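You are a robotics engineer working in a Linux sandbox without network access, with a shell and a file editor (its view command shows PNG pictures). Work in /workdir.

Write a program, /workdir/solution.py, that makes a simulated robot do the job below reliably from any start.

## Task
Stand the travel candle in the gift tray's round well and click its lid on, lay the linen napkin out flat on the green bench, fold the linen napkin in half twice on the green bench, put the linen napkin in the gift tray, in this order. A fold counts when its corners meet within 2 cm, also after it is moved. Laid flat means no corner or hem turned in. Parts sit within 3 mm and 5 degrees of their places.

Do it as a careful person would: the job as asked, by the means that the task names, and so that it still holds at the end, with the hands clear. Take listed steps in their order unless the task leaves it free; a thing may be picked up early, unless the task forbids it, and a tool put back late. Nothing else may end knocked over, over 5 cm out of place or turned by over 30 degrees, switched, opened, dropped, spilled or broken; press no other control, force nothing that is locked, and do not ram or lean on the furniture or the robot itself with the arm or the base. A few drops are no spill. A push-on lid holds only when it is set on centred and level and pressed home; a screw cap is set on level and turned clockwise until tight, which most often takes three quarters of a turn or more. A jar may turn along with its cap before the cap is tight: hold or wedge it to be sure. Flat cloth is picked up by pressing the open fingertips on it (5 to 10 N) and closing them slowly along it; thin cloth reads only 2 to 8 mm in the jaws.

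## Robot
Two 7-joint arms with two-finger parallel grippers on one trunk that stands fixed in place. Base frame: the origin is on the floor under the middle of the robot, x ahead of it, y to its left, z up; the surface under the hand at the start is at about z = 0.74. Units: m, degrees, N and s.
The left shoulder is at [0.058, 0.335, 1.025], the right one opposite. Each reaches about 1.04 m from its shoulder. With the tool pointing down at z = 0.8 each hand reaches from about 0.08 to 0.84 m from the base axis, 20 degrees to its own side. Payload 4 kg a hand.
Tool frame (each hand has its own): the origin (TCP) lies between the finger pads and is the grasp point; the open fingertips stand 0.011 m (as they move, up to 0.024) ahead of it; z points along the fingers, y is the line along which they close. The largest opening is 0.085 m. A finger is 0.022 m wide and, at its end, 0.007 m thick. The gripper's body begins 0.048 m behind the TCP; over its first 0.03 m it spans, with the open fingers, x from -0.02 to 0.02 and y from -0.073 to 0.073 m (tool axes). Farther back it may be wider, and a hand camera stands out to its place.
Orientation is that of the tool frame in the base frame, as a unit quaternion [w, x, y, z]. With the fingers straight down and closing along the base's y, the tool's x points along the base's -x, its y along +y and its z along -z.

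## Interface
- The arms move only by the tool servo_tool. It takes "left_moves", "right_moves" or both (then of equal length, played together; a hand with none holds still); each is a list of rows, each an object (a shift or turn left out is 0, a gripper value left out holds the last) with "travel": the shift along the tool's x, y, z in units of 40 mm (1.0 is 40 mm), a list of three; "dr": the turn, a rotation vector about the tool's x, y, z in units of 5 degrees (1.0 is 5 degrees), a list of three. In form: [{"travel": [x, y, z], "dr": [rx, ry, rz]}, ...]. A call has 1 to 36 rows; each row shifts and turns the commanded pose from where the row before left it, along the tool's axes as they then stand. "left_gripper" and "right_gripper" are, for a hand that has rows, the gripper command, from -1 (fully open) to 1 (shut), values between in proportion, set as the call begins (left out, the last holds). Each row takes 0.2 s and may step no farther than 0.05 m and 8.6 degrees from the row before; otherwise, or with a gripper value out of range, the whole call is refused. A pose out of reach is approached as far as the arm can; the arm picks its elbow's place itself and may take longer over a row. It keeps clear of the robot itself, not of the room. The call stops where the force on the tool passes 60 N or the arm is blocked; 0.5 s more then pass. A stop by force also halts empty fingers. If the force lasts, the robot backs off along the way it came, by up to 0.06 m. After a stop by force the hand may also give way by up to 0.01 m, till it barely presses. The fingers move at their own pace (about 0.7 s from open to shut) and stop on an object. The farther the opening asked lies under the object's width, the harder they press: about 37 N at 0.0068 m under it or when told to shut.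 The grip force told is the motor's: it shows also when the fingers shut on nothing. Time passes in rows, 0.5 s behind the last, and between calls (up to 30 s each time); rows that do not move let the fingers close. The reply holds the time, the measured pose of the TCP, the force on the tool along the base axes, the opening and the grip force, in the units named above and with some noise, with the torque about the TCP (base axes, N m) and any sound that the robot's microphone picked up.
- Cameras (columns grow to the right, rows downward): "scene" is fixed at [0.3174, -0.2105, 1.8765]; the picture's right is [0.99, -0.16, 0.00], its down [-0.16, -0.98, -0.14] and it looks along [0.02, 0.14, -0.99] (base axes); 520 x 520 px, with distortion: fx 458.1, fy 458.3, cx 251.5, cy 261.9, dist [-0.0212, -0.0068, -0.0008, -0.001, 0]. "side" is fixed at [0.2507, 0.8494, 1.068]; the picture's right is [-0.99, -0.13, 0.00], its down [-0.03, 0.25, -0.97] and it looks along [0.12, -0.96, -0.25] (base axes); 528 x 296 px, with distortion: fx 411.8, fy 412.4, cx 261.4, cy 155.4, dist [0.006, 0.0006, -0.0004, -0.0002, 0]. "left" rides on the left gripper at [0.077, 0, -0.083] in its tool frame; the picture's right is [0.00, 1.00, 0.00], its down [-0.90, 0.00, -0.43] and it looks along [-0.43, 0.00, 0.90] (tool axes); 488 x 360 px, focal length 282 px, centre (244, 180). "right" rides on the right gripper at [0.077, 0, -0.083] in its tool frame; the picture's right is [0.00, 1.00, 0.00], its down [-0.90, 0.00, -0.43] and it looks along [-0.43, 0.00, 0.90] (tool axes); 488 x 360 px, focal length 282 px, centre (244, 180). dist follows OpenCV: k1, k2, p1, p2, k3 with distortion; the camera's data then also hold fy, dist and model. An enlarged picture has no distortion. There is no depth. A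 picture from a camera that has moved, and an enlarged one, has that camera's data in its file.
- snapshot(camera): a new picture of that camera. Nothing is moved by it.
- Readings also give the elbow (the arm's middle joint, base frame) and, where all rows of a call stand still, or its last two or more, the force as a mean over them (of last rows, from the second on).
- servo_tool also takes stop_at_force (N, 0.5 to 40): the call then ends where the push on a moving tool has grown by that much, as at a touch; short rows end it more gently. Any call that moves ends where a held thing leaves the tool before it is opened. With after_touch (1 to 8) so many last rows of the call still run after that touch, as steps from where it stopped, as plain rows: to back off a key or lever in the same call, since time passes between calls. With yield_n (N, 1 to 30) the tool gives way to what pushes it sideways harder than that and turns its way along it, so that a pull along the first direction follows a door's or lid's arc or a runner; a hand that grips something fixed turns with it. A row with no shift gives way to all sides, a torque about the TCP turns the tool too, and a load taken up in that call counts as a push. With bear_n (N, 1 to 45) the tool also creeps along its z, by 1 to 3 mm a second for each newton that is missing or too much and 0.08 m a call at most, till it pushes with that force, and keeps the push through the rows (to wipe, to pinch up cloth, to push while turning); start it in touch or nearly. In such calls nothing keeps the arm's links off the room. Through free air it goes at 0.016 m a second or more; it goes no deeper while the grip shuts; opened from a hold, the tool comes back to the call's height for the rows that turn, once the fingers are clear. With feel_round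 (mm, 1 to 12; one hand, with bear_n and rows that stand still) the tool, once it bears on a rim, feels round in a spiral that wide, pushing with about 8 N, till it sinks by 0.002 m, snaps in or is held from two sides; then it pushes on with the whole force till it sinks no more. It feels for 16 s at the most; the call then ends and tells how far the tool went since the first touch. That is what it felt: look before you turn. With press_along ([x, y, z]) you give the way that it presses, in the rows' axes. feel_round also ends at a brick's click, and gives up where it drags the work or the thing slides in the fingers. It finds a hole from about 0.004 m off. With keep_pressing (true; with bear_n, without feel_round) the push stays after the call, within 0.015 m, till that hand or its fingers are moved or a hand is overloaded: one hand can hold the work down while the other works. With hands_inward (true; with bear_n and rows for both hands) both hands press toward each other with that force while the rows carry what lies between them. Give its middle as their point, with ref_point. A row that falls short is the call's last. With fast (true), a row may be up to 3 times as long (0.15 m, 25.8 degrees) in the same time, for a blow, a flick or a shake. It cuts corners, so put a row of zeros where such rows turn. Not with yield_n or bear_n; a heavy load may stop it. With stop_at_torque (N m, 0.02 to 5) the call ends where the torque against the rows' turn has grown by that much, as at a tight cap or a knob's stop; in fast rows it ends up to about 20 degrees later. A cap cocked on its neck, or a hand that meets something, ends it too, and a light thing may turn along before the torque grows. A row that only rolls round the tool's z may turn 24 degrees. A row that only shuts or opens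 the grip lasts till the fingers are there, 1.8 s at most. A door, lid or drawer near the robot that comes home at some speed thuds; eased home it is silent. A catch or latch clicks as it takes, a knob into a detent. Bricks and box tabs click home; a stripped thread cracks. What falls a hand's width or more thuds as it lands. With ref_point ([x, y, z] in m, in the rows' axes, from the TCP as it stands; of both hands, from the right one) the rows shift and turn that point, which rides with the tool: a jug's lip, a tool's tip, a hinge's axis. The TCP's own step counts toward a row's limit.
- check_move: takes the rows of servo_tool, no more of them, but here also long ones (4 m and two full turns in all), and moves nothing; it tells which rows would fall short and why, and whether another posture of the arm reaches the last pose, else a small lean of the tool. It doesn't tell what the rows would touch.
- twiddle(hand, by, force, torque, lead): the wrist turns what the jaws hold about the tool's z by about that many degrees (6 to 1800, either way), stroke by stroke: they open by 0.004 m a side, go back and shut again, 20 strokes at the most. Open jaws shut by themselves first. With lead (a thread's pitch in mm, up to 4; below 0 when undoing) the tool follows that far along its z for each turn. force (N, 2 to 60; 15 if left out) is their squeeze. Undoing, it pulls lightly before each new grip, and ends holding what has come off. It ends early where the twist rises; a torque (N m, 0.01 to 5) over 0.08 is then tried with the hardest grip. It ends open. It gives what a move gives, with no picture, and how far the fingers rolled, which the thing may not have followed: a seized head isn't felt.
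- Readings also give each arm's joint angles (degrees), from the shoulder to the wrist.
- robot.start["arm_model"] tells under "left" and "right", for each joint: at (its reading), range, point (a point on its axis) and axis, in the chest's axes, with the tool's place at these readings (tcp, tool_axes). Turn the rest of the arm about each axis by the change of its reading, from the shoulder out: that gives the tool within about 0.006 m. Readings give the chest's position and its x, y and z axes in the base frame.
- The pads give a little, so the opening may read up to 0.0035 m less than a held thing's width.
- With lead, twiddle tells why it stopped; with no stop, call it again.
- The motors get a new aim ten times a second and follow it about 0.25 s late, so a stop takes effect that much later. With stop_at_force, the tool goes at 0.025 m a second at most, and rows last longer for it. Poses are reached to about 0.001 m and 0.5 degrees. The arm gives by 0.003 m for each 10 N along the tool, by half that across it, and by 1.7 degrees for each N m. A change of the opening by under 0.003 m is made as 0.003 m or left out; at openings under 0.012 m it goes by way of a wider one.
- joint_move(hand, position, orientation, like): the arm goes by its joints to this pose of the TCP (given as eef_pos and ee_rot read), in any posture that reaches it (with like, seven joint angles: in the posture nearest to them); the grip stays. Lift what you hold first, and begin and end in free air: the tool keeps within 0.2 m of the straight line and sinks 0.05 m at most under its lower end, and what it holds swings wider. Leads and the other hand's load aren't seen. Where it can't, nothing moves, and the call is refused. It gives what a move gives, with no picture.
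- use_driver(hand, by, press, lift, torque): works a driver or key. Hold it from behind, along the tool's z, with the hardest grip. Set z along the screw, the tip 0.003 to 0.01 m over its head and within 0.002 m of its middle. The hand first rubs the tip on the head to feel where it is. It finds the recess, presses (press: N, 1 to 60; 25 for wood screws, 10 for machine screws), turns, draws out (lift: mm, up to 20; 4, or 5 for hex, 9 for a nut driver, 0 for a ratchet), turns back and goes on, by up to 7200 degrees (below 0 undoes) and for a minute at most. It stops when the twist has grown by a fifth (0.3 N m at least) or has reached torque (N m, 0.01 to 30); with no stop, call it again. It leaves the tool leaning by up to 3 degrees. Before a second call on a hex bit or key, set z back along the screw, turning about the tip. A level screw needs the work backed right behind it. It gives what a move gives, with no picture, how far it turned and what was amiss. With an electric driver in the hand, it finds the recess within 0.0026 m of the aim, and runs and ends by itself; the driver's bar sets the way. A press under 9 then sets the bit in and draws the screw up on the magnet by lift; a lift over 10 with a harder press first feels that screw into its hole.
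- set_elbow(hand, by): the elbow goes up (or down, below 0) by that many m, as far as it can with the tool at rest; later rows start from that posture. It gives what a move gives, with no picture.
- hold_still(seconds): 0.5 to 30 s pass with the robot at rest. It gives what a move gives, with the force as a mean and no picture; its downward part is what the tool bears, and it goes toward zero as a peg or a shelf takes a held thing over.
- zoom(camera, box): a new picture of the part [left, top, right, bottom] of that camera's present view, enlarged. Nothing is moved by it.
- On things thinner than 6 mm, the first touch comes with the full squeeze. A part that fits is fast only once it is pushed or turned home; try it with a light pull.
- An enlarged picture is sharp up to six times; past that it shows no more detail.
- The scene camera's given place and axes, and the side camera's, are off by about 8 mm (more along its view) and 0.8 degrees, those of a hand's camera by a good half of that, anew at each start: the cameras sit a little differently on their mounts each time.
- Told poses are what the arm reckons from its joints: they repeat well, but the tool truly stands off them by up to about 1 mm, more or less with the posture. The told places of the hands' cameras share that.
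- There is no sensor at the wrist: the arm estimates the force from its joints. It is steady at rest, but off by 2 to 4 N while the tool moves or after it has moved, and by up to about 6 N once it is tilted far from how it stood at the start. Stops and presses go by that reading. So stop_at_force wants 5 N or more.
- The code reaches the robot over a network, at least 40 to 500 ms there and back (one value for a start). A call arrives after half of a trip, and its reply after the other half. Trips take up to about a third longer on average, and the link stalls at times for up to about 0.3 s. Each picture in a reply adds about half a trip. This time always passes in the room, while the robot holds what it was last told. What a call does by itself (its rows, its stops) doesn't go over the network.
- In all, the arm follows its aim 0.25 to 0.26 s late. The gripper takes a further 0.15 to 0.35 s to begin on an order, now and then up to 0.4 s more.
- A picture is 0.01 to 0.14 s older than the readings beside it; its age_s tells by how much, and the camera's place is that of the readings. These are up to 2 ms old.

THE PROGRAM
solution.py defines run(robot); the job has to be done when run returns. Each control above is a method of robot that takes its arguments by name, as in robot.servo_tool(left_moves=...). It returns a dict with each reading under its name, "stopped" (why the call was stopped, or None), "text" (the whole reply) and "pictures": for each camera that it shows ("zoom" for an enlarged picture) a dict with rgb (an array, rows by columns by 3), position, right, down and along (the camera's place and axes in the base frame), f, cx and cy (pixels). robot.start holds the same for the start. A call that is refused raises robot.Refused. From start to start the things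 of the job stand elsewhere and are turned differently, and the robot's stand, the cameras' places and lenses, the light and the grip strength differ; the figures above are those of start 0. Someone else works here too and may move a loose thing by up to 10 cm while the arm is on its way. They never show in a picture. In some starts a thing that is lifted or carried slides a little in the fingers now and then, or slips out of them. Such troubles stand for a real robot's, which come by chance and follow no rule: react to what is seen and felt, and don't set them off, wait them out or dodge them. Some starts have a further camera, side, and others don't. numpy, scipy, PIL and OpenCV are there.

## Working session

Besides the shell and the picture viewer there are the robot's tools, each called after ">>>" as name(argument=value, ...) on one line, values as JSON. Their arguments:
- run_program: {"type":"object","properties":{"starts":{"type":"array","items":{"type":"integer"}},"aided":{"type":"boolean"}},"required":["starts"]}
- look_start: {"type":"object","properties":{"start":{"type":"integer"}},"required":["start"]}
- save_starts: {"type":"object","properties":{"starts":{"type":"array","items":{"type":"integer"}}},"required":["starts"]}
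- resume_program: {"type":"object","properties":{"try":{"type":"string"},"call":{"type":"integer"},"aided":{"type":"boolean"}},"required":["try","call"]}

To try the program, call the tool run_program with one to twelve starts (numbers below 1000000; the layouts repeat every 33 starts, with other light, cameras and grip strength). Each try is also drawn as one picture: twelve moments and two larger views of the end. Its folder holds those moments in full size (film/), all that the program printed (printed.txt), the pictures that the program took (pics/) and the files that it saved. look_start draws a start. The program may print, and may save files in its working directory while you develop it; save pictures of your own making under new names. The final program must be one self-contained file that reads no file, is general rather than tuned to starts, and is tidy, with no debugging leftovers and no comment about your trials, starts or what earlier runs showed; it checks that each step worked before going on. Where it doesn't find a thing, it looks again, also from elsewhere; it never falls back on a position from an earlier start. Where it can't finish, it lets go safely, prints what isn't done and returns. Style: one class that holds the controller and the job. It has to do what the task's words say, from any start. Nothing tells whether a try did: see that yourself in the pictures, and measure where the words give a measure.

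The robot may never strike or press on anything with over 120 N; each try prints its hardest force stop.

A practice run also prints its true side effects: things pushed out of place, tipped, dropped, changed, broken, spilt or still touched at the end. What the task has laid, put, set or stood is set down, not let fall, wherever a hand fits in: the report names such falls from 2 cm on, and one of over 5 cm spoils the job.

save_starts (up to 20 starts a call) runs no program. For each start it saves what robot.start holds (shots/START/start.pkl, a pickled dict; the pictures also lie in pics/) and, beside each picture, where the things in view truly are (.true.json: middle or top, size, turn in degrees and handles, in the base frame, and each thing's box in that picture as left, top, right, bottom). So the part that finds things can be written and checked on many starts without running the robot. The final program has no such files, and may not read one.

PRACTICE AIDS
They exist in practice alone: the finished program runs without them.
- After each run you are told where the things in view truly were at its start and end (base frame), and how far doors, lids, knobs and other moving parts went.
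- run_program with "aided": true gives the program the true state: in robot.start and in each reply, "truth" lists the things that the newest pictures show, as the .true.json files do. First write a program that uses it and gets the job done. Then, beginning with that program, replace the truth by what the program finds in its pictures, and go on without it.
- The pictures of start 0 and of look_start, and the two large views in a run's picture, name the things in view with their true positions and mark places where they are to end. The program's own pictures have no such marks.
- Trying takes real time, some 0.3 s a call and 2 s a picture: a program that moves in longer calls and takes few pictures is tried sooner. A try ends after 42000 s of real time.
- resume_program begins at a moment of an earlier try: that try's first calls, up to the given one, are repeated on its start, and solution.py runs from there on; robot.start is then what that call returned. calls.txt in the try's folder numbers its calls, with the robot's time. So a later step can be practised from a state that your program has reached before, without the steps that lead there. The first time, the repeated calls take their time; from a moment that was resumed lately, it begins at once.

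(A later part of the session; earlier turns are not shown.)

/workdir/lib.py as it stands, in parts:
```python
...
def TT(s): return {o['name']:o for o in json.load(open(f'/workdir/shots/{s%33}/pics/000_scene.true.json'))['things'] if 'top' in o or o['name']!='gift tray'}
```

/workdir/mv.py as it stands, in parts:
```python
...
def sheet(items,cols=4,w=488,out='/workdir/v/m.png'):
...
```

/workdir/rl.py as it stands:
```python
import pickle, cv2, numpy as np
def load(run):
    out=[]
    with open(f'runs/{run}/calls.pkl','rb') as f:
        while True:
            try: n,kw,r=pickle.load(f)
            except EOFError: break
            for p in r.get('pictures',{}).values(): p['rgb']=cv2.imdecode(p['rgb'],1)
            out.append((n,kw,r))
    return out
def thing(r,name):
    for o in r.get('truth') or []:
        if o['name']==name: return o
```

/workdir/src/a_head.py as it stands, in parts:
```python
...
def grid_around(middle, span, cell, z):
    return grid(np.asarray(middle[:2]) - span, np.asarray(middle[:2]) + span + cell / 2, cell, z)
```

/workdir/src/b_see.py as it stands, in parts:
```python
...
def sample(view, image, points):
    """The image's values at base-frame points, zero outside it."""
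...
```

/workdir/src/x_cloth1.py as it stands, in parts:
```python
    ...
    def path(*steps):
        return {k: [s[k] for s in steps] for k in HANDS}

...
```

```bash
cd /workdir && cat src/d_job.py
```

```text
# ---------------------------------------------------------------------- controller and job

class GiftPacker:
    """Moves the two arms and does the job step by step; a step that can't be done raises RuntimeError."""

    def __init__(self, robot):
        self.robot, self.now = robot, robot.start
        self.mat = dict.fromkeys(HANDS)
        self.mount = dict.fromkeys(HANDS, np.zeros(6))
        self.front = self.well = self.compartment = self.tray_axis = None
        self.clicked = False

    # ------------------------------------------------------------------------------ moving

    def at(self, hand):
        """The hand's measured pose."""
        position, (w, x, y, z) = self.now[hand + '_eef_pos'], self.now[hand + '_ee_rot']
        tool = Rotation.from_quat([x, y, z, w]).as_matrix()
        lean = unit(tool[:2, 2]) * math.degrees(math.atan2(length(tool[:2, 2]), -tool[2, 2]))
        yaw = -heading((axes(pose(position, 0, 0, lean)).T @ tool)[:2, 0])
        return pose(position, position[2], SIDE[hand] * ((SIDE[hand] * yaw + 45) % 360 - 45), lean)

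    def width(self, hand):
        return self.now[hand + '_width']

    def is_at(self, hand, p):
        miss = self.at(hand) - p
        return length(miss[:3]) < 0.004 and abs((miss[3] + 180) % 360 - 180) + length(miss[4:]) < 4

    def move(self, paths, step=0.048, turn=8.3, width=None, rows=1, **options):
        """Takes the hands together through their waypoints, and tells what stopped them, if anything."""
        ways = [np.vstack([self.at(hand), path]) for hand, path in paths.items()]
        ways = np.array([np.pad(w, ((0, max(map(len, ways)) - len(w)), (0, 0)), 'edge') for w in ways])
        legs = np.diff(ways, axis=1)
        need = np.maximum(np.linalg.norm(legs[..., :3], axis=2) / step,
                          (np.abs(legs[..., 3]) + np.linalg.norm(legs[..., 4:], axis=2)) / turn).max(0)
        knots = np.append(0, np.cumsum(need + 1e-6))
        count, moves = max(rows, math.ceil(knots[-1] - 1e-3)), {}
        for hand, way in zip(paths, ways):
            way = np.column_stack([np.interp(np.linspace(0, knots[-1], count + 1), knots, c) for c in way.T])
            moves[hand] = [{'travel': (axes(a).T @ (b - a)[:3] / 0.04).tolist(),
                            'dr': (Rotation.from_matrix(axes(a).T @ axes(b)).as_rotvec(degrees=True) / 5).tolist()}
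                           for a, b in zip(way, way[1:])]
            if width is not None:
                options[hand + '_gripper'] = float(np.clip(1 - 2 * width / WIDEST, -1, 1))
        for k in range(0, count, 36):
            self.now = self.robot.servo_tool(**{h + '_moves': m[k:k + 36] for h, m in moves.items()}, **options)
            self.clicked |= 'snap' in self.now['text'] or 'click' in self.now['text']
            if self.now['stopped']:
                return self.now['stopped']
        return None

    def hold(self, hands, rows=1, **options):
        return self.move({hand: self.at(hand) for hand in hands}, rows=rows, **options)

    def swing(self, hand, p):
        """Moves by the joints into the elbow-up posture, where the arm finds a way."""
        x, y, z, w = Rotation.from_matrix(axes(p)).as_quat()
        try:
            self.now = self.robot.joint_move(hand=hand, position=p[:3].tolist(), orientation=[w, x, y, z],
                                             like=elbow_up(hand, p))
        except self.robot.Refused:
            self.move({hand: p})

    def go(self, targets, width=None):
        """Takes empty hands to their poses through free air, over everything on the bench."""
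        def path(hand, p):
            here = self.at(hand)
            if length((p - here)[:2]) < 0.07:
                return [p] * 3
            return [shifted(q, z=max(0, FREE_AIR - q[2])) for q in (here, p)] + [p]

        self.move({hand: path(hand, p) for hand, p in targets.items()}, 0.07, 18, width, fast=True)
        for hand, p in targets.items():
            if not self.is_at(hand, p):
                self.move({hand: shifted(self.at(hand), z=max(0.0, FREE_AIR + 0.05 - self.at(hand)[2]))})
                self.swing(hand, shifted(p, z=max(0.0, FREE_AIR + 0.05 - p[2])))
                self.move({hand: p}, width=width)
            if not self.is_at(hand, p):
                raise RuntimeError(f'the {hand} hand does not get to {p[:3].round(2)}')

    def rest_pose(self, hand):
        return pose((0.36, SIDE[hand] * 0.3), 1.05, SIDE[hand] * 15)

    # ----------------------------------------------------------------------------- looking

    def look(self, hand):
        picture = self.robot.snapshot(camera=hand)['pictures'][hand]
        view = remount(make_view(picture, hand, self.mat[hand]), self.mount[hand])
        self.mat[hand] = view['mat']
        return view

    def calibrate(self):
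        """Finds the bench's front edge and how the cameras sit on the hands, from views of the mat."""
        for hand in reversed(HANDS):
            self.swing(hand, pose((0.36, SIDE[hand] * 0.22), 1.1, SIDE[hand] * 10))
        views = [self.look(hand) for hand in HANDS]
        points = grid((0.1, -0.3), (1.0, 0.3), CELL, BENCH)
        bare = bench_map(views, points)[0].mean(1) > 0.3
        if not bare.any():
            raise RuntimeError('the green bench is not in view')
        self.front = points[bare.argmax(), 0, 0]
        x = min(self.front + 0.2, 0.58)
        for yaw, z in ((190, 0.92), (100, 0.92), (10, 0.9), (10, 1.0)):
            self.go({hand: pose((x, SIDE[hand] * 0.23), z, SIDE[hand] * yaw) for hand in HANDS}, WIDEST)
            views += [self.look(hand) for hand in HANDS]
        self.mount = mount_errors(views)

    def survey(self, finder):
        """Looks over the bench from one place after another till finder, given a view, finds something."""
        for ahead, aside, z in ((0.05, 0.25, 1.1), (0.0, 0.4, 1.05), (0.15, 0.15, 1.05), (0.2, 0.35, 1.0)):
            self.go({h: reaching(h, (max(self.front + ahead, 0.3), SIDE[h] * min(aside, 0.3 + 0.1 * SIDE[h])), z, SIDE[h] * 15)
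                     for h in HANDS}, WIDEST)
            for hand in HANDS:
                found = finder(self.look(hand))
                if found is not None:
                    return found
        return None

    def inspect(self, hand, kind, guess, yaw):
        """Looks closely at a round thing from just above, and gives the middle of its top or None."""
        target = reaching(hand, guess[:2] + 0.05 * toward(yaw), max(guess[2] + 0.07, 0.845), yaw)
        self.go({hand: target})
        return spot_round(self.look(hand), kind, guess, 0.014)

    def locate_tray(self):
        """Finds the tray's well and compartment."""
        middle = self.survey(lambda view: find_tray(view)[0] if view['hand'] == 'right' else None)
        for z in (1.1, 1.12, 1.15, 1.08):
            if middle is None:
                break
            self.go({'right': reaching('right', middle + [0, 0.015], z, -90)})
            view = self.look('right')
            middle, axis = find_tray(view)
            if axis is None:
                continue
            if self.tray_axis is None:
                self.tray_axis = max(axis, -axis, key=lambda way: fit_round(
                    view, 'well', np.append(middle + WELL_OFFSET * way, TRAY_TOP), 0.012)[1])
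            self.tray_axis = axis * np.sign(self.tray_axis @ axis)
            self.well = middle + WELL_OFFSET * self.tray_axis
            self.compartment = middle + COMPARTMENT_OFFSET * self.tray_axis
            return
        raise RuntimeError('the gift tray is not found')

    # ---------------------------------------------------------------------- candle and lid

    def room_map(self, view):
        """Points of the bench and how far each lies from the nearest thing on it that the view shows."""
        points = grid((self.front, -0.7), (self.front + 0.6, 0.75), 2 * CELL, BENCH + 0.01)
        return points[..., :2], depth(~shrink(bench_map([view], points)[1], 1)) * 2 * CELL

    def roomy_yaw(self, hand, top, view):
        """The yaw at which the open fingers have most room beside a part."""
        points, room = self.room_map(view)

        def cost(turn):
            fingers = [top[:2] + reach * toward(SIDE[hand] * turn + 90) for reach in (-0.06, 0.06)]
            return turn / 8000 - min(0.02, *(room.flat[np.linalg.norm(points - f, axis=2).argmin()] for f in fingers))

        return SIDE[hand] * min(range(20, 171, 15), key=cost)

    def relay_spot(self, view):
        """A bare place near the bench's front that both hands reach."""
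        points, room = self.room_map(view)
        far = np.max([np.linalg.norm(points - SHOULDER[hand][:2], axis=2) for hand in HANDS], 0)
        inside = np.minimum(points[..., 0] - self.front, points[..., 1] - self.well[1] - TRAY_SIZE[1] / 2)
        score = np.minimum(np.minimum(room, inside), 0.09) - 0.1 * far - (far > 0.65)
        return points.reshape(-1, 2)[score.argmax()]

    def route(self, start, end, view):
        """Points of a short way over the bench from start to end that keeps off what lies between."""
        points, room = self.room_map(view)
        room[np.linalg.norm(points - start, axis=2) < 0.05] = 1
        room[points[..., 1] < self.well[1] + TRAY_SIZE[1]] = 1

        def cost(way):
            cells = np.clip((way - points[0, 0]) / (2 * CELL), 0, np.array(room.shape) - 1).astype(int)
            crowded = np.clip(0.05 - room[tuple(cells.T)], 0, None)
            return np.linalg.norm(np.diff(way, axis=0), axis=1) @ (1 + 200 * crowded[1:])

        low, high = np.minimum(start, end), np.maximum(start, end) + 0.02
        vias = [(start + end) / 2, *grid((self.front + 0.03, low[1]), high, 0.02, 0)[..., :2].reshape(-1, 2)]
        return min((np.vstack([np.linspace(start, via, 25), np.linspace(via, end, 25)]) for via in vias), key=cost)

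    def holds(self, hand, kind):
        return abs(self.width(hand) - ROUND[kind]['width']) < 0.004 and self.now[hand + '_grasp_force'] > 5

    def let_go(self, hand):
        for _ in range(2):
            if self.width(hand) < 0.07:
                self.hold([hand], width=0.076)
        self.move({hand: shifted(self.at(hand), z=max(0.0, FREE_AIR - self.at(hand)[2]))})

    def pick(self, hand, kind, guess, yaw):
        """Grips the candle or lid by its sides, and gives the middle of its top in the tool's axes, or None."""
        shape = ROUND[kind]
        self.go({hand: reaching(hand, guess, FREE_AIR, yaw)}, 0.076)
        top = self.inspect(hand, kind, guess, yaw)
        if top is None:
            return None
        grip = reaching(hand, top, top[2] - shape['height'] + shape['tips'] + tip_ahead(shape['width']), yaw)
        self.move({hand: shifted(grip, z=top[2] + 0.035 - grip[2])})
        self.move({hand: grip}, 0.005, stop_at_force=12)
        between = spot_round(self.look(hand), kind, top, 0.008)
        if self.is_at(hand, grip) and between is not None and length(between - top) < 0.005:
            self.hold([hand], width=shape['width'] - 0.008)
            if self.holds(hand, kind):
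                return axes(grip).T @ (top - self.at(hand)[:3]) * [1, 0, 1]
        self.let_go(hand)
        return None

    def carry(self, hand, kind, held, way, yaw):
        """Carries the held part low along the way, and higher near the well; tells whether it got there."""
        here, lift = self.at(hand), held[2] + ROUND[kind]['height']
        feet = np.interp(np.linalg.norm(way - self.well, axis=1), [0.08, 0.14], [ROUND[kind]['over'], TRAY_TOP + 0.008])
        path = [pose(xy, foot + lift, turn, here[4:])
                for xy, foot, turn in zip(way, feet, np.interp(range(len(way)), [10, 40], [here[3], yaw]))]
        self.move({hand: path}, 0.035)
        return self.holds(hand, kind) and self.is_at(hand, path[-1])

    def set_down(self, hand, kind, held, xy, floor, rim):
        """Lowers the held part onto the floor at xy; where it lands on a rim instead, feels round for the way in."""
        p, tool = self.at(hand), axes(self.at(hand))
        seen = fit_round(self.look(hand), kind, p[:3] + tool @ held, 0.012, [tool[:, 2], np.zeros(3)])[0]
        slid = (seen - p[:3]) @ tool[:, 2] - held[2]
        foot = tool @ (held + [0, 0, slid if abs(slid) > 0.003 else 0]) - [0, 0, ROUND[kind]['height']]
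        down = pose(xy - foot[:2], floor - foot[2], p[3], p[4:])
        misses = grid_around((0, 0), 0.006, 0.0003, 0)[..., :2]
        belief = np.exp(-(misses ** 2).sum(-1) / (2 * 0.0015 ** 2))
        for _ in range(12):
            aim = shifted(down, misses.reshape(-1, 2)[blur(belief, 3).argmax()])
            over = shifted(aim, z=rim - floor + 0.006)
            self.move({hand: [pose(self.at(hand), max(over[2], self.at(hand)[2]), p[3], p[4:]),
                              pose(over, max(over[2], self.at(hand)[2]), p[3], p[4:]), over]}, 0.02, rows=2)
            self.move({hand: shifted(aim, z=-0.008)}, 0.002, stop_at_force=6)
            note('slid', slid, 'aim', aim - down, 'at', self.at(hand) - down)
            if not self.holds(hand, kind):
                return False
            if rim == floor or self.at(hand)[2] - down[2] < (rim - floor) / 2:
                return True
            belief[np.linalg.norm(misses - (self.at(hand) - down)[:2], axis=-1) < 0.0012] *= 0.1
        return False

    def transfer(self, hand, kind, top, view, to_well):
        """Takes the candle or lid from where it is to the well, or to a place where the right hand gets it."""
        shape, yaw = ROUND[kind], SIDE[hand] * 60
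        held = self.pick(hand, kind, top, self.roomy_yaw(hand, top, view))
        if held is None:
            return False
        if to_well and self.carry(hand, kind, held, self.route(top[:2], self.well + 0.06 * toward(yaw), view), yaw):
            self.move({hand: shifted(self.at(hand), z=max(0.0, 0.835 - self.at(hand)[2]))})
            seat = spot_round(self.look(hand), shape['seat'], np.append(self.well, shape['rim']), 0.012)
            if seat is not None:
                self.well = seat[:2]
                if self.set_down(hand, kind, held, self.well, shape['floor'], shape['rim']):
                    self.let_go(hand)
                    return True
        if self.holds(hand, kind):
            spot = self.relay_spot(view)
            self.carry(hand, kind, held, self.route(self.at(hand)[:2], spot, view), yaw)
            if self.holds(hand, kind):
                self.set_down(hand, kind, held, self.at(hand)[:2], BENCH, BENCH)
        self.let_go(hand)
        return False

    def bring(self, kind):
        """Finds the candle or lid and sets it in its place at the well, by way of the left hand if need be."""
        def finder(view):
            top = find_round(view, kind)
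            return None if top is None else (top, view)

        for _ in range(8):
            found = self.survey(finder)
            if found is None:
                break
            top, view = found
            if length((top - SHOULDER['right'])[:2]) > 0.66:
                self.transfer('left', kind, top, view, False)
                continue
            self.go({'left': pose((0.3, 0.5), 1.05, 40)})
            if not self.transfer('right', kind, top, view, True):
                self.locate_tray()
                continue
            top = self.inspect('right', kind, np.append(self.well, ROUND[kind]['floor'] + ROUND[kind]['height']), -60)
            note(kind, 'at', top, 'well', self.well)
            if top is not None and length(top[:2] - self.well) < 0.005:
                self.well = top[:2] if kind == 'candle' else self.well
                return
            if top is not None:
                self.transfer('right', kind, top, view, False)
        raise RuntimeError(f'the {kind} does not get to its place')

    def stand_candle(self):
        self.bring('candle')

    def close_candle(self):
        self.clicked = False
        self.bring('lid')
        seated = pose(self.well, ROUND['lid']['floor'] + ROUND['lid']['height'] + tip_ahead(0), -60)
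        self.go({'right': shifted(seated, z=0.025)}, 0)
        self.hold(['right'], width=0)
        for deeper in (0.0, 0.0015, 0.003):
            self.move({'right': shifted(seated, z=-0.005)}, 0.003, stop_at_force=8)
            self.hold(['right'], 8, bear_n=45)
            if deeper and not self.clicked:
                self.move({'right': shifted(self.at('right'), z=-deeper)}, rows=3)
            home = self.clicked or deeper == 0.003 and self.at('right')[2] < seated[2]
            self.move({'right': shifted(seated, z=0.03)})
            if home:
                return
        raise RuntimeError('the lid does not click on')
```

```bash
cd /workdir && cat src/e_job.py src/x_cloth1.py src/dev.py src/x_run.py
```

```text
    # ------------------------------------------------------------------------------ napkin

    def touching(self, hand, xy, yaw, height=0.0, opening=0.0):
        """The pose that puts the fingertips at this height over a point of the bench."""
        p = reaching(hand, xy, BENCH + height + 0.024, yaw)
        tool = axes(p)
        tips = tool[:, 2] * tip_ahead(opening)
        return pose(xy - tips[:2], BENCH + height - tips[2] + 0.011 * abs(tool[2, 0]), yaw, p[4:])

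    def cloth_yaw(self, hand, closing):
        """The yaw that closes the jaws along a direction, with the camera on the far or outer side."""
        return SIDE[hand] * ((SIDE[hand] * (heading(closing) + 90) - 140) % 180 + 140)

    def pinch(self, spots, opening=0.03, bear=True):
        """Pinches up the cloth at each hand's (point, yaw), and tells whether every hand has it."""
        self.go({h: self.touching(h, xy, yaw, 0.008, opening) for h, (xy, yaw) in spots.items()}, opening)
        if bear:
            self.hold(spots, 2, bear_n=7)
            self.hold(spots, 2, bear_n=7, width=0)
        else:
            self.move({h: self.touching(h, xy, yaw, -0.0015, opening) for h, (xy, yaw) in spots.items()})
            self.hold(spots, width=0)
        return all(self.width(h) > 0.0008 for h in spots)


def run(robot):
    job = GiftPacker(robot)
    job.calibrate()
    note('mount', job.mount, 'front', job.front)
    job.locate_tray()
    job.stand_candle()
    job.close_candle()
    robot.parts = False
    seed = int(robot.start['left_eef_pos'][0] * 1e4)
    bear, fold_h, two = seed % 2 == 0, (0.13, 0.09)[seed // 2 % 2], seed // 4 % 2
    note('VARIANT bear', bear, 'fold_h', fold_h)

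    def truth():
        robot.snapshot(camera='scene')
        o = robot.thing('linen napkin')
        return np.array(o['own_corners']), np.array(o['centre']), o['lies_open']

    def overhead(hand, xy, h):
        p = reaching(hand, xy - [0.06, 0], BENCH + h - 0.1, SIDE[hand] * 180)
        if length(p[4:]) < 12: p[4:] = [12, 0]
        return p

    def both_look(x):
        job.go({h: reaching(h, (x, yc + SIDE[h] * 0.13), 1.03, SIDE[h] * 270) for h in HANDS}, WIDEST)
        job.look('left'); job.look('right')

    x0 = max(job.front + 0.04, 0.36)
    yc = max(job.well[1] + 0.111 + 0.21, 0.0)
    C, mid, _ = truth()
    job.go({'right': pose((0.36, -0.3), 1.0, -60)}, WIDEST)
    job.swing('right', pose((0.4, -0.3), 1.0, -200))
    job.swing('left', overhead('left', mid[:2], 0.35)); job.look('left')
    for d in (-0.12, 0.12):
        job.go({'left': overhead('left', mid[:2] + [0, d], 0.33)}); job.look('left')
    a = int(np.argmax([length((c - mid)[:2]) - 3 * (c[2] - 0.741) for c in C]))
    inward = unit((mid - C[a])[:2])
    spot = C[a][:2] + 0.02 * inward
    out = spot - SHOULDER['left'][:2]
    closing = inward if length(out) < 0.71 else np.array([-out[1], out[0]])
    note('corner', a, C[a], 'closing', closing)
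    if not job.pinch({'left': (spot, job.cloth_yaw('left', closing))}, bear=bear):
        note('EMPTY'); return
    start = np.array([max(x0 - 0.08, 0.3), yc - 0.05]); way = toward(40)
    job.move({'left': [shifted(job.at('left'), z=0.12), job.touching('left', start + [0.05, 0.1], 230, 0.40), job.touching('left', start, 230, 0.45)]}, 0.048)
    truth(); job.look('left')
    job.move({'left': [job.touching('left', start + 0.08 * way, 230, 0.36), job.touching('left', start + 0.46 * way, 230, 0.03)]}, 0.04)
    job.go({'right': overhead('right', start + 0.18 * way, 0.42)}, WIDEST); job.look('right'); job.look('left')
    C, mid, _ = truth()
    axis = unit((C[(a + 2) % 4] - C[a])[:2]); across = np.array([-axis[1], axis[0]])
    b = max(((a + 1) % 4, (a + 3) % 4), key=lambda k: abs((C[k] - C[a])[:2] @ across) - 2 * (C[k][2] - 0.741))
    inward = unit(unit((C[a] - C[b])[:2]) + unit((C[(a + 2) % 4] - C[b])[:2]))
    note('second', b, C[b], inward)
    if not job.pinch({'right': (C[b][:2] + 0.02 * inward, job.cloth_yaw('right', inward))}, bear=bear):
        note('EMPTY'); return

    def pair(x, half, h):
        return {k: job.touching(k, np.array([x, yc + SIDE[k] * half]), SIDE[k] * 270, h) for k in HANDS}

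    def path(*steps):
        return {k: [s[k] for s in steps] for k in HANDS}

    for attempt in range(2):
        xs = x0 - 0.09
        job.move(path({k: shifted(job.at(k), z=0.1) for k in HANDS}, pair(xs + 0.05, 0.12, 0.33), pair(xs, 0.12, 0.34)))
        job.move(pair(xs, 0.17, 0.34), 0.002, stop_at_force=5)
        half = length((job.at('left') - job.at('right'))[:2]) / 2
        note('half', half)
        truth(); job.look('left')
        half -= 0.003
        job.move(path(pair(xs + 0.06, half, 0.27), pair(xs + 0.37, half, 0.03), pair(xs + 0.39, half, 0.006)), 0.035)
        job.hold(HANDS, width=0.04)
        job.move(path({k: shifted(job.at(k), (0.01, 0), 0.03) for k in HANDS}))
        both_look(x0 + 0.15)
        C, mid, flat = truth()
        sides = np.linalg.norm(C - np.roll(C, 1, 0), axis=1)
        note('sides', sides, flat)
        order = np.argsort(C[:, 0]); near, far = (C[k][np.argsort(-C[k][:, 1])][:, :2] for k in (order[:2], order[2:]))
        ahead = unit((far - near).sum(0)); left = unit(near[0] - near[1] + far[0] - far[1])
        spots = {h: (near[i] + 0.014 * ahead - SIDE[h] * 0.016 * left, job.cloth_yaw(h, ahead)) for i, h in enumerate(HANDS)}
        if flat > 0.88: break
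        if attempt or not job.pinch(spots, bear=bear): return
    if not job.pinch(spots, bear=bear):
        note('EMPTY'); return
    truth(); job.look('left')
    ends = {h: far[i] - 0.035 * ahead - SIDE[h] * 0.016 * left for i, h in enumerate(HANDS)}
    job.move({h: [job.touching(h, spots[h][0] + t * (ends[h] - spots[h][0]), spots[h][1], z)
                  for t, z in ((0.1, 0.045), (0.4, fold_h), (0.6, fold_h), (0.9, 0.045), (1, 0.01))] for h in HANDS}, 0.03)
    truth(); job.look('left')
    job.hold(HANDS, width=0.05)
    job.move(path({k: shifted(job.at(k), (0.0, 0), 0.04) for k in HANDS}))
    both_look(x0 + 0.22)
    C, mid, flat = truth()
    order = np.argsort(-C[:, 1]); L, R = C[order[:2]][:, :2], C[order[2:]][:, :2]
    note('FOLD1 gaps', L[0] - L[1], R[0] - R[1])
    left = unit(L.mean(0) - R.mean(0)); ahead = np.array([left[1], -left[0]])
    spot = L.mean(0) - 0.07 * ahead - 0.014 * left
    end = R.mean(0) - 0.07 * ahead + 0.035 * left
    yaw = job.cloth_yaw('left', left)
    job.move({'right': pose((0.4, -0.33), 1.0, -200)}, 0.07, 18, fast=True)
    if not job.pinch({'left': (spot, yaw)}, bear=bear):
        note('EMPTY'); return
    truth(); job.look('left')
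    job.move({'left': [job.touching('left', spot + t * (end - spot), yaw, z)
                       for t, z in ((0.1, 0.045), (0.4, fold_h), (0.6, fold_h), (0.9, 0.05), (1, 0.016))]}, 0.03)
    truth(); job.look('left')
    job.hold(['left'], width=0.05)
    job.move({'left': shifted(job.at('left'), z=0.05)})
    job.go({'left': overhead('left', end + 0.06 * left, 0.3)}, WIDEST); job.look('left')
    C, mid, flat = truth()
    note('FOLD2 corners', C - C.mean(0))
    if np.ptp(C[:, 1]) > 0.06: return
    job.move({'left': pose((0.4, 0.35), 1.0, 200)}, 0.07, 18, fast=True)
    spot = C.mean(0)[:2] - (0.07 if two else 0.03) * ahead + 0.016 * left
    yaw = job.cloth_yaw('right', left)
    if not job.pinch({'right': (spot, yaw)}, 0.045, bear=True):
        note('EMPTY'); return
    truth(); job.look('right')
    end = job.compartment + [0 if two else 0.04, -0.06]
    job.move({'right': [job.touching('right', spot + [0, 0.03], yaw, 0.1), job.touching('right', spot, yaw, 0.21), job.touching('right', end + [0, 0.14], -180, 0.21)]}, 0.035)
    truth(); job.look('right')
    job.move({'right': [job.touching('right', end + [0, 0.12], -180, 0.14), job.touching('right', end, -180, 0.02)]}, 0.03)
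    job.hold(['right'], width=0.04)
    job.move({'right': shifted(job.at('right'), z=0.06)})
    job.go({'right': overhead('right', job.compartment, 0.3)}, WIDEST); job.look('right')
    C, mid, flat = truth()
    note('TRAY corners', C - C.mean(0), mid, job.compartment)


# ---------------------------------------------------------------- development wrapper
import pickle as _pickle, time as _time, traceback as _tb, builtins as _bi


class _Logged:
    def __init__(self, robot):
        self._r, self.start, self.Refused, self.n = robot, robot.start, robot.Refused, 0
        self.log = open('log.txt', 'w', buffering=1)
        self.dump = open('calls.pkl', 'wb')
        self.truth = robot.start.get('truth')
        self._save('start', {}, robot.start)

    def _save(self, name, kw, r):
        r = dict(r)
        r['pictures'] = {c: dict(p, rgb=cv2.imencode('.png', p['rgb'])[1]) for c, p in r.get('pictures', {}).items()}
        _pickle.dump((name, kw, r), self.dump); self.dump.flush()

    def __getattr__(self, name):
        def call(**kw):
            t = _time.time()
            r = getattr(self._r, name)(**kw)
            self.n += 1
            self._save(name, kw, r)
            if r.get('truth') and r.get('pictures'): self.truth = r['truth']
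            args = {k: (len(v) if k.endswith('moves') else np.round(v, 3).tolist() if not isinstance(v, (str, bool)) else v) for k, v in kw.items()}
            s = f'#{self.n} {name} {args} real {_time.time() - t:.0f}'
            if 'time_s' in r:
                s += f" t={r['time_s']}"
                for h in ('left', 'right'):
                    if h + '_moves' in kw or kw.get('hand') == h:
                        s += f" | {h[0]} {r[h + '_eef_pos']} F{r[h + '_wrist_force']} w{r[h + '_width']} g{r[h + '_grasp_force']}"
                extra = [l for l in r['text'].split('\n') if not l.startswith(('time_s', 'left_', 'right_', 'chest', 'left joints', 'right joints'))]
                if extra: s += ' || ' + ' / '.join(extra)
            elif name == 'check_move':
                s += ' ' + r['text']
            elif r.get('truth'):
                for o in r['truth']:
                    if o['name'] == 'linen napkin': s += f" nap {o['own_corners']} open {o['lies_open']} top {o['top_z']}"
                    elif o['name'].startswith('travel') and getattr(self, 'parts', True): s += f" {o['name'][-3:]} {o['centre']} tilt {o['tilt']}"
            self.log.write(s + '\n')
            return r
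        return call

    def thing(self, name):
        for o in self.truth or []:
            if o['name'] == name: return o


_LOG = []


def note(*a):
    s = ' '.join(str(np.round(x, 4).tolist()) if isinstance(x, (np.ndarray, np.floating, float)) else str(x) for x in a)
    if _LOG: _LOG[0].write('    ' + s + '\n')
    else: _bi.print('    ' + s)


_run = run


def run(robot):
    r = _Logged(robot)
    _LOG[:] = [r.log]
    try:
        _run(r)
    except Exception:
        note(_tb.format_exc())
        print(_tb.format_exc()[-400:])

def run(robot):
    job = GiftPacker(robot)
    job.calibrate()
    note('mount', job.mount, 'front', job.front)
    job.locate_tray()
    note('well', job.well, job.compartment, job.tray_axis)
    job.stand_candle()
    job.close_candle()
    job.go({h: job.rest_pose(h) for h in HANDS}, WIDEST)
    job.look('left'); job.look('right')
```

```bash
cd /workdir && cat src/b_see.py; cat lib.py lg.sh cl.sh mv.py
```

```text
# ------------------------------------------------------------------------ pictures and masks

def blur(image, sigma):
    return cv2.GaussianBlur(np.asarray(image, np.float32), (0, 0), sigma)


def disc(radius):
    return cv2.getStructuringElement(cv2.MORPH_ELLIPSE, (2 * int(radius) + 1,) * 2)


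def shrink(mask, radius):
    return cv2.erode(mask.astype(np.uint8), disc(radius)) > 0


def grow(mask, radius):
    return cv2.dilate(mask.astype(np.uint8), disc(radius)) > 0


def depth(mask):
    """How many cells deep each cell lies in the mask."""
    return cv2.distanceTransform(mask.astype(np.uint8), cv2.DIST_L2, 5)


def blobs(mask):
    """The mask's connected parts, the largest first."""
    _, labels, stats, _ = cv2.connectedComponentsWithStats(mask.astype(np.uint8))
    return [labels == k + 1 for k in np.argsort(-stats[1:, cv2.CC_STAT_AREA])[:12]]


def make_view(picture, hand, mat=None):
    """A hand camera's picture with its geometry, and its colours relative to the bench's green mat."""
    told = np.array([picture['right'], picture['down'], picture['along']], float)
    view = {'hand': hand, 'told': (np.array(picture['position'], float), told), 'f': picture['f'],
            'centre': np.array([picture['cx'], picture['cy']]) - 0.5}
    soft = np.log(blur(picture['rgb'], 0.8) + 4)
    v, u = (np.indices(soft.shape[:2]) - view['centre'][::-1, None, None]) / view['f']
    view['clear'] = (v < 0.10) | (np.abs(u) < 0.25)
    if mat is None:
        green = (soft[..., 0] < soft[..., 1] - 0.1) & (soft[..., 2] < soft[..., 1] + 0.1) & (soft[..., 1] > 3.5)
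        mat = np.median(soft[green & view['clear']], 0)
    log = soft - mat
    view.update(mat=mat, log=log, warm=log[..., 0] - log[..., 1], blue=log[..., 2] - log[..., 1])
    return remount(view, np.zeros(6))


def remount(view, error):
    """The view with its camera shifted and turned by error, in the camera's own axes."""
    at, told = view['told']
    return dict(view, at=at + error[:3] @ told, axes=Rotation.from_rotvec(error[3:]).as_matrix() @ told)


def project(view, points):
    """Pixel coordinates of base-frame points."""
    d = (np.asarray(points, float) - view['at']) @ view['axes'].T
    return d[..., :2] / np.maximum(d[..., 2:], 1e-6) * view['f'] + view['centre']


def rays(view, pixels):
    """Base-frame directions through pixels."""
    d = (np.asarray(pixels, float) - view['centre']) / view['f']
    return np.concatenate([d, np.ones_like(d[..., :1])], -1) @ view['axes']


def on_plane(view, pixels, z):
    d = rays(view, pixels)
    return view['at'] + d * ((z - view['at'][2]) / d[..., 2:])


def sample(view, image, points):
    """The image's values at base-frame points, zero outside it."""
    uv = np.clip(project(view, points), -9, 9999).astype(np.float32)
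    count = uv[..., 0].size
    rows = np.resize(uv.reshape(-1, 2), (-(-count // 512) * 512, 2)).reshape(-1, 512, 2)
    values = cv2.remap(np.asarray(image, np.float32), rows, None, cv2.INTER_LINEAR)
    return values.reshape(-1, *image.shape[2:])[:count].reshape(uv.shape[:-1] + image.shape[2:])


# ------------------------------------------------------------------------ camera calibration

def mat_texture(view, points):
    """The mat's mottling seen from above, and where the view shows it."""
    bare = view['clear'] & (np.abs(view['warm']) < 0.22) & (np.abs(view['blue']) < 0.2) & (view['log'][..., 1] > -0.6)
    bare &= rays(view, np.indices(bare.shape)[::-1].transpose(1, 2, 0))[..., 2] < -0.55
    seen = shrink(grow(sample(view, bare, points) > 0.5, 3), 8)
    grey = sample(view, view['log'].mean(2), points) * seen
    band = blur(grey, 1.0) / (blur(seen, 1.0) + 1e-3) - blur(grey, 5) / (blur(seen, 5) + 1e-3)
    return (np.clip(band, -0.06, 0.06) * seen).astype(np.float32), seen


def mat_matches(views, points, reach, half=20):
    """Pixel pairs that show the same patch of the mat in two views."""
    maps = [mat_texture(v, points) for v in views]
    cell, wide, found = points[1, 0, 0] - points[0, 0, 0], half + reach, []
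    for a, b in itertools.combinations(range(len(views)), 2):
        both = cv2.blur((maps[a][1] & maps[b][1]).astype(np.float32), (2 * half + 1,) * 2)
        here, there = [], []
        for i, j in itertools.product(*(range(wide, n - wide, half) for n in both.shape)):
            if both[i, j] < 0.85:
                continue
            area = maps[b][0][i - wide:i + wide + 1, j - wide:j + wide + 1]
            patch = maps[a][0][i - half:i + half + 1, j - half:j + half + 1]
            score = cv2.matchTemplate(area, patch, cv2.TM_CCOEFF_NORMED)
            p, q = np.unravel_index(score.argmax(), score.shape)
            if score[p, q] > 0.5 and 0 < min(p, q) and max(p, q) < 2 * reach:
                low, high = score[[p - 1, p], [q, q - 1]], score[[p + 1, p], [q, q + 1]]
                shift = np.array([p, q]) - reach + (low - high) / (2 * (low + high) - 4 * score[p, q] - 1e-9)
                here.append(points[i, j])
                there.append(points[i, j] + np.append(shift * cell, 0))
        if here:
            found.append((a, b, project(views[a], here), project(views[b], there)))
    return found


def mount_errors(views):
    """How each hand's camera sits off its told place, from overlapping views of the mat."""
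    spots = np.array([v['at'][:2] for v in views])
    points = grid(spots.min(0) - 0.25, spots.max(0) + 0.25, 0.0015, BENCH)
    spread, errors = np.tile([0.004] * 3 + [0.008] * 3, 2), np.zeros(12)

    def mounted(e):
        return [remount(v, (e * spread).reshape(2, 6)[HANDS.index(v['hand'])]) for v in views]

    def misfit(e, matches):
        m = mounted(e)
        gaps = [on_plane(m[a], p, BENCH) - on_plane(m[b], q, BENCH) for a, b, p, q in matches]
        return np.concatenate([g[:, :2].ravel() / 0.0006 for g in gaps] + [e])

    for reach in (14, 4):
        matches = mat_matches(mounted(errors), points, reach)
        for scale in (8, 1):
            errors = least_squares(misfit, errors, args=(matches,), loss='cauchy', f_scale=scale).x
    return dict(zip(HANDS, (errors * spread).reshape(2, 6)))


# ------------------------------------------------------------ finding tray, candle and lid

def bench_map(views, points):
    """Which of the points are bare mat in some view, and which lie on the bench but are covered in all."""
    bare, seen = np.zeros((2,) + points.shape[:2], bool)
    for view in views:
        green = (view['warm'] < 0.2) & (np.abs(view['blue']) < 0.22) & (view['log'][..., 1] > -1.1)
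        shown, green = np.moveaxis(sample(view, np.dstack([view['clear'], green]), points), -1, 0)
        seen |= shown > 0.99
        bare |= (shown > 0.99) & (green > 0.5)
    bare = shrink(grow(bare, 2), 2)
    bench = np.zeros(bare.shape, np.uint8)
    wide = [m for m in blobs(shrink(bare, 4)) if m.sum() > 2000]
    if wide:
        cv2.fillConvexPoly(bench, cv2.convexHull(cv2.findNonZero(np.any(wide, 0).astype(np.uint8))), 1)
    bench = grow(bench, 4)
    return bare & bench, seen & ~bare & bench


def outline_score(view, kind, centres, gap):
    """How well the edge of a round thing shows, were the middle of its top at each of the centres."""
    shape = ROUND[kind]
    out = np.array([np.append(toward(a), 0) for a in np.arange(0, 360, 7.5)])
    far = (out * (centres.reshape(-1, 3).mean(0) + shape['radius'] * out - view['at'])).sum(1) > 0
    edge = shape['radius'] * out - np.outer(far, [0, 0, shape['far_drop']])
    image = np.dstack([view['blue'] if kind == 'candle' else view['log'], np.ones(view['blue'].shape)])
    inner, outer = (sample(view, image, centres[..., None, :] + edge + s * gap * out) for s in (-1, 1))
    step = (inner - outer)[..., :-1]
    step = {'candle': step[..., 0], 'well': -step.mean(-1), 'lid': np.linalg.norm(step, axis=-1)}[kind]
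    return (np.tanh(step / shape['contrast']) * (inner[..., -1] * outer[..., -1] > 0.99)).mean(-1)


def fit_round(view, kind, guess, reach, ways=((1, 0, 0), (0, 1, 0))):
    """The middle of a round thing's top, sought along two ways from the guess, and how well it shows."""
    centre = np.array(guess, float)
    for span, cell, gap in ((reach, 0.001, 0.0016), (0.0016, 0.0002, 0.0008)):
        centres = centre + grid_around((0, 0), span, cell, 0)[..., :2] @ np.asarray(ways, float)
        score = outline_score(view, kind, centres, gap)
        centre = centres[np.unravel_index(score.argmax(), score.shape)]
    return centre, float(outline_score(view, kind, centre, 0.0016))


def has_colour(view, kind):
    """The pixels that have the pink of the wax or the gold, or glare, of the lid."""
    if kind == 'candle':
        return (view['warm'] > 0.42) & (view['blue'] > 0.16)
    light = view['log'][..., 1]
    return (view['warm'] > 0.22) & (view['blue'] < np.interp(light, [0.5, 0.8], [-0.2, -0.1])) | (light > 0.8)


def spot_round(view, kind, guess, reach):
    """The middle of the top of the candle, lid or well near the guess, or None."""
    top, score = fit_round(view, kind, guess, reach)
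    top[:2] -= ROUND[kind]['bias'] * unit((top - view['at'])[:2])
    if kind == 'well':
        return top if score > 0.3 else None
    patch = grid_around((0, 0), 0.03, 0.001, 0)
    radius, colour = np.linalg.norm(patch, axis=-1), sample(view, has_colour(view, kind), top + patch)
    alone = kind == 'lid' or colour[radius > 0.027].mean() < 0.12
    return top if score > 0.3 and colour[radius < 0.017].mean() > 0.85 and alone else None


def find_round(view, kind):
    """The middle of the top of the candle or the lid where it stands on the bench, or None."""
    points = grid_around(view['at'], 0.5, CELL, BENCH + ROUND[kind]['height'])
    deep = depth(bench_map([view], points)[1] & (sample(view, has_colour(view, kind), points) > 0.5)) * CELL
    peaks = (deep > 0.014) & (deep < 0.034) & (deep >= cv2.dilate(deep, disc(15)))
    tops = [spot_round(view, kind, points[blob].mean(0), 0.008) for blob in blobs(grow(peaks, 2))]
    return max((t for t in tops if t is not None), key=lambda t: outline_score(view, kind, t, 0.0016), default=None)


def find_tray(view):
    """The middle of the wood that shows on the bench and, if that is the whole tray, its long axis."""
    points = grid_around(view['at'], 0.6, CELL, TRAY_TOP)
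    covered = bench_map([view], points)[1]
    wood = sample(view, (view['warm'] > 0.25) & (view['blue'] < -0.06), points) > 0.5
    for blob in blobs(shrink(covered, 5)):
        if (blob & wood).sum() > max(0.6 * blob.sum(), 0.004 / CELL ** 2):
            box = cv2.minAreaRect((points[grow(blob, 5)][:, :2] * 1000).astype(np.float32))
            corners = cv2.boxPoints(box).astype(float) / 1000
            short, long = sorted(np.diff(corners[:3], axis=0), key=length)
            whole = np.abs([length(long), length(short)] - TRAY_SIZE).max() < 0.025
            return corners.mean(0), unit(long) if whole else None
    return None, None


import time,pickle,json,glob,sys,os
for f in ('a_head','b_see','c_cloth'):
    if os.path.exists(f'/workdir/src/{f}.py'): exec(open(f'/workdir/src/{f}.py').read())
from rl import *
np.set_printoptions(precision=3,suppress=True,linewidth=200)
def TT(s): return {o['name']:o for o in json.load(open(f'/workdir/shots/{s%33}/pics/000_scene.true.json'))['things'] if 'top' in o or o['name']!='gift tray'}
#!/bin/bash
# lg.sh run from to : compact log
sed -e 's/ nap \[\[.*top [0-9.]*//' -e 's/servo_tool //' -e "s/'//g" -e 's/_moves//g' -e 's/the force on the tool changed by as much as was asked.*/FORCE/' /workdir/runs/$1/log.txt | awk -v a=${2:-0} -v b=${3:-9999} '/^#/{n=substr($1,2)+0} n>=a && n<=b' | cut -c1-${4:-210}
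#!/bin/bash
# cl.sh run [width]: compact log of the cloth part
sed -n '/VARIANT/,$p' /workdir/runs/$1/log.txt | sed -e 's/servo_tool //' -e "s/'//g" -e 's/_moves//g' -e 's/_gripper/G/g' -e 's/the force on the tool changed by as much as was asked.*/FORCE/' -e 's/snapshot {camera: \(.\)[a-z]*} real/snap \1/' -e 's/orientation: [^]]*], like: [^]]*]//' -e '/^#[0-9]* snap [lr]/s/ nap.*//' -e 's/left/L/g; s/right/R/g; s/, /,/g' | grep -v '^  File\|^    [~^]\|^    _run\|^    job\|^    self\|^    raise' | cut -c1-${2:-230}
from rl import *
import sys
def sheet(items,cols=4,w=488,out='/workdir/v/m.png'):
    ims=[]
    for tag,im in items:
        im=np.ascontiguousarray(im); im=cv2.resize(im,(w,round(im.shape[0]*w/im.shape[1])),interpolation=cv2.INTER_AREA if w<im.shape[1] else cv2.INTER_CUBIC)
        cv2.putText(im,tag,(4,14),cv2.FONT_HERSHEY_SIMPLEX,.45,(255,255,0),1,cv2.LINE_AA); ims.append(im)
    rows=[ims[i:i+cols] for i in range(0,len(ims),cols)]
    W=np.zeros((sum(max(i.shape[0] for i in r) for r in rows),w*cols,3),np.uint8); y=0
    for r in rows:
        for k,im in enumerate(r): W[y:y+im.shape[0],k*w:(k+1)*w]=im
        y+=max(i.shape[0] for i in r)
    cv2.imwrite(out,W[...,::-1])
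def mark(run,word):
    out=[];n=0
    for l in open(f'/workdir/runs/{run}/log.txt'):
        if l.startswith('#'): n=int(l.split()[0][1:])
        elif l.strip().startswith(word): out.append(n)
    return out
def pic(C,k): return list(C[k][2]['pictures'].values())[0]
if __name__=='__main__':   # mv.py cols width run:k,k ...
    items=[]
    for a in sys.argv[3:]:
        run,ks=a.split(':'); C=load(run)
        if '-' in ks: a,b=map(int,ks.split('-')); ks=[k for k in range(a,min(b+1,len(C))) if C[k][2].get('pictures')]
        else: ks=map(int,ks.split(','))
        items+=[(f'{run} {k}',pic(C,k)['rgb']) for k in ks]
    sheet(items,int(sys.argv[1]),int(sys.argv[2]))
```

```bash
cd /workdir && cat rl.py && ls runs | head -80 && ./lg.sh 007_start46 72 75 600
```

```text
import pickle, cv2, numpy as np
def load(run):
    out=[]
    with open(f'runs/{run}/calls.pkl','rb') as f:
        while True:
            try: n,kw,r=pickle.load(f)
            except EOFError: break
            for p in r.get('pictures',{}).values(): p['rgb']=cv2.imdecode(p['rgb'],1)
            out.append((n,kw,r))
    return out
def thing(r,name):
    for o in r.get('truth') or []:
        if o['name']==name: return o
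003_start0
004_start0
004_start11
004_start12
004_start2
004_start3
004_start4
004_start8
004_start9
005_start1
005_start10
005_start15
005_start17
005_start2
005_start20
005_start21
005_start26
005_start40
005_start45
005_start49
005_start63
006_start1
006_start13
006_start14
006_start16
006_start19
006_start22
006_start23
006_start26
006_start28
006_start40
006_start5
006_start6
007_start34
007_start35
007_start38
007_start39
007_start46
007_start47
007_start49
007_start52
007_start55
007_start56
007_start59
007_start61
#72 snapshot {camera: right} real 1 dle [0.337, -0.437, 0.768] tilt 0 lid [0.351, 0.001, 0.746] tilt 0
#73 {right: 1, right_gripper: -0.082} real 6 t=92.1 | r [0.3502, -0.0007, 0.7612] F[1.2, -1.6, 0.6] w0.0541 g23.4
#74 {right: 17} real 17 t=96.7 | r [0.3674, -0.4455, 0.8278] F[-0.8, -0.5, 0.2] w0.053 g22.4 || right hand out of reach, approached as far as the arm can: row 16 (row 16: joint 1, 7 at its end (1 is at the shoulder); short by 0.01 m and 0.0 degrees)
#75 {right: 14} real 14 t=100.1 | r [0.4652, 0.0002, 0.795] F[0.8, -0.5, -0.3] w0.053 g22.0
```

```bash
cd /workdir && cat > /tmp/h.py <<'E'
import sys; sys.path.insert(0,'/workdir')
from lib import *
from mv import sheet
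items=[]
for s in range(0,24):
    st=pickle.load(open(f'/workdir/shots/{s}/start.pkl','rb'))
    p=st['pictures']['scene']
    T=TT(s)['linen napkin']
    v={'at':np.array(p['position']),'axes':np.array([p['right'],p['down'],p['along']]),'f':p['f'],'centre':np.array([p['cx'],p['cy']])}
    pts=grid_around(T['centre'],0.2,0.0016,0.75)
    im=sample(v,p['rgb'].astype(np.float32),pts)[::-1,::-1].astype(np.uint8).copy()
    for k,c in enumerate(T['own_corners']):
        u=(np.array(T['centre'][:2])+0.2-c[:2])/0.0016
        cv2.putText(im,str(k),(int(u[1])-4,int(u[0])+4),cv2.FONT_HERSHEY_SIMPLEX,.5,(0,0,255),1)
    items.append((str(s),im))
sheet(items,6,251)
print(T)
E
python /tmp/h.py
```

```text
{'name': 'linen napkin', 'centre': [0.644, 0.326, 0.761], 'corners': [[0.544, 0.311, 0.747], [0.668, 0.237, 0.753], [0.762, 0.413, 0.741], [0.585, 0.396, 0.748]], 'top_z': 0.82, 'own_corners': [[0.565, 0.353, 0.741], [0.589, 0.265, 0.741], [0.602, 0.272, 0.741], [0.762, 0.413, 0.741]], 'lies_open': 0.21, 'box': [328, 99, 429, 173]}
```

View /workdir/v/m.png

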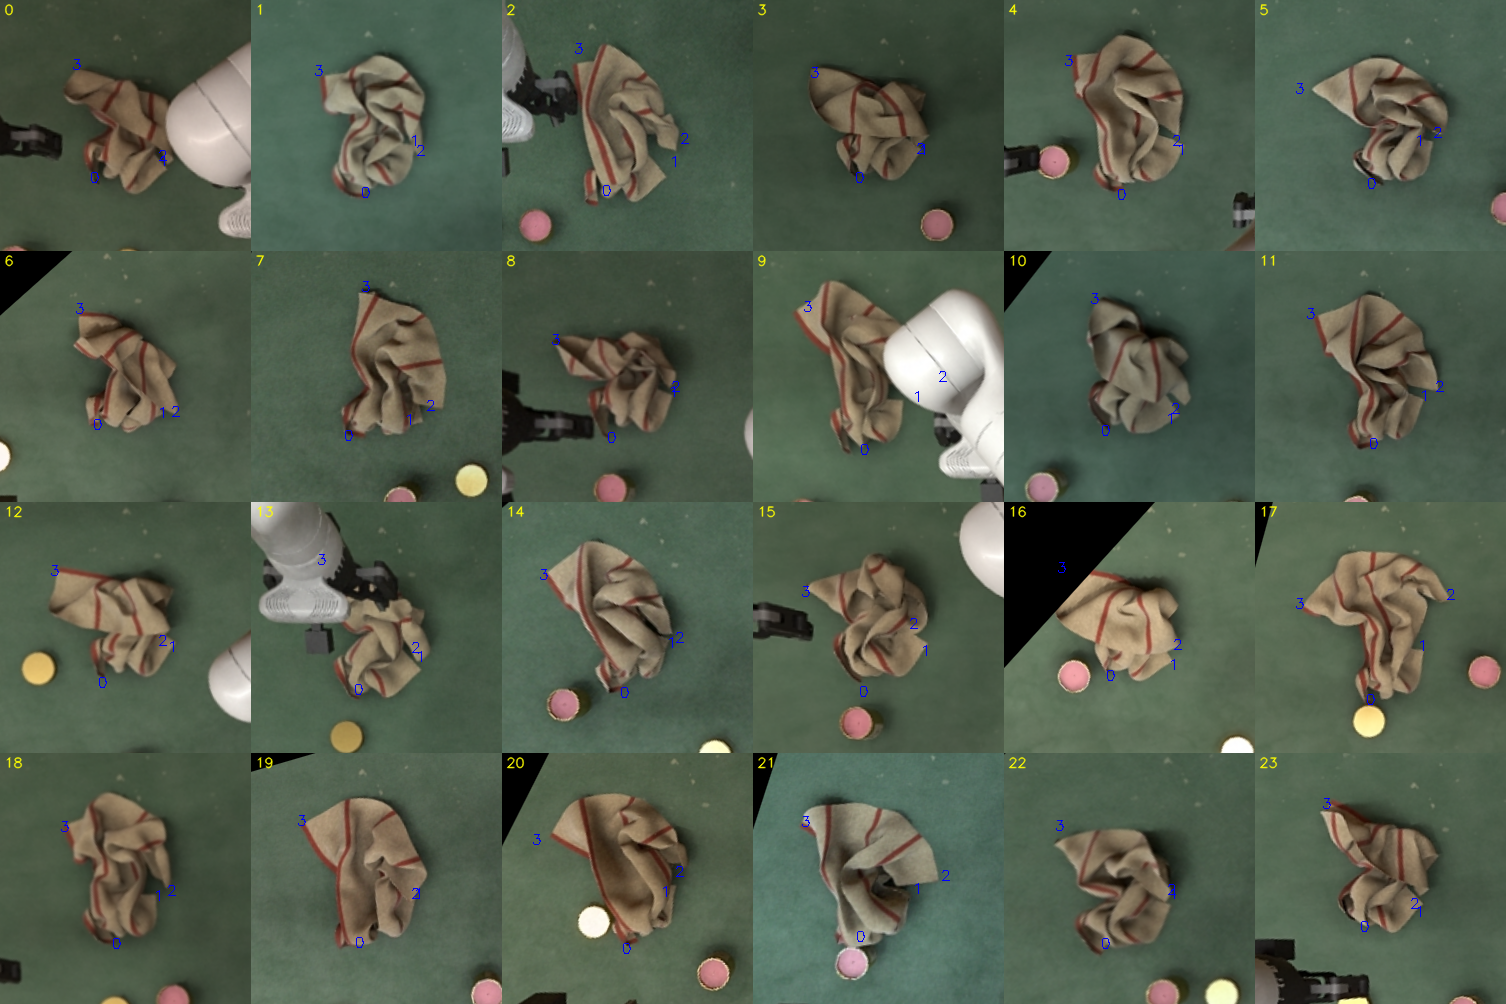

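```bash
cd /workdir && cat > /tmp/h.py <<'E'
import sys; sys.path.insert(0,'/workdir')
from lib import *
C=load('007_start46')
m=C[0][2]['arm_model']
for h in m:
    print(h, {k:v for k,v in m[h].items() if k!='joints'} if isinstance(m[h],dict) else '')
    for j in m[h]['joints']: print('  ',j)
for k,(n,kw,r) in enumerate(C[:76]):
    if 'right_joint angles' in r and (n=='joint_move' and kw['hand']=='right' or 'right_moves' in kw): print(k,n,r['right_eef_pos'],r['right_joint angles'],r['right_elbow'])
E
python /tmp/h.py
```

```text
left {'at': [-9.86, 32.66, -48.81, 79.45, 24.45, 78.73, 140.9], 'range': [[-175.0, 175.0], [-126.0, 126.0], [-175.0, 175.0], [2.0, 145.0], [-175.0, 175.0], [-117.0, 117.0], [-175.0, 175.0]], 'point': [[0.06, 0.33, -0.1284], [0.0591, 0.3353, 0.0], [0.1698, 0.361, 0.1771], [0.2784, 0.3756, 0.3568], [0.4338, 0.2419, 0.3187], [0.5143, 0.1762, 0.2981], [0.5142, 0.176, 0.1306]], 'axis': [[0.0, 0.0, -1.0], [-0.1713, 0.9852, 0.0], [0.5316, 0.0924, 0.8419], [0.5114, 0.7574, -0.4061], [0.7611, -0.6186, -0.1952], [0.6307, 0.776, -0.0001], [0.0001, -0.0002, -1.0]], 'slides': [False, False, False, False, False, False, False], 'tcp': [0.5142, 0.176, -0.0114], 'tool_axes': [[-1.0, 0.0, -0.0001], [0.0, 1.0, -0.0002], [0.0001, -0.0002, -1.0]]}Traceback (most recent call last):
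  File "/tmp/h.py", line 7, in <module>
    for j in m[h]['joints']: print('  ',j)
             ~~~~^^^^^^^^^^
KeyError: 'joints'
```

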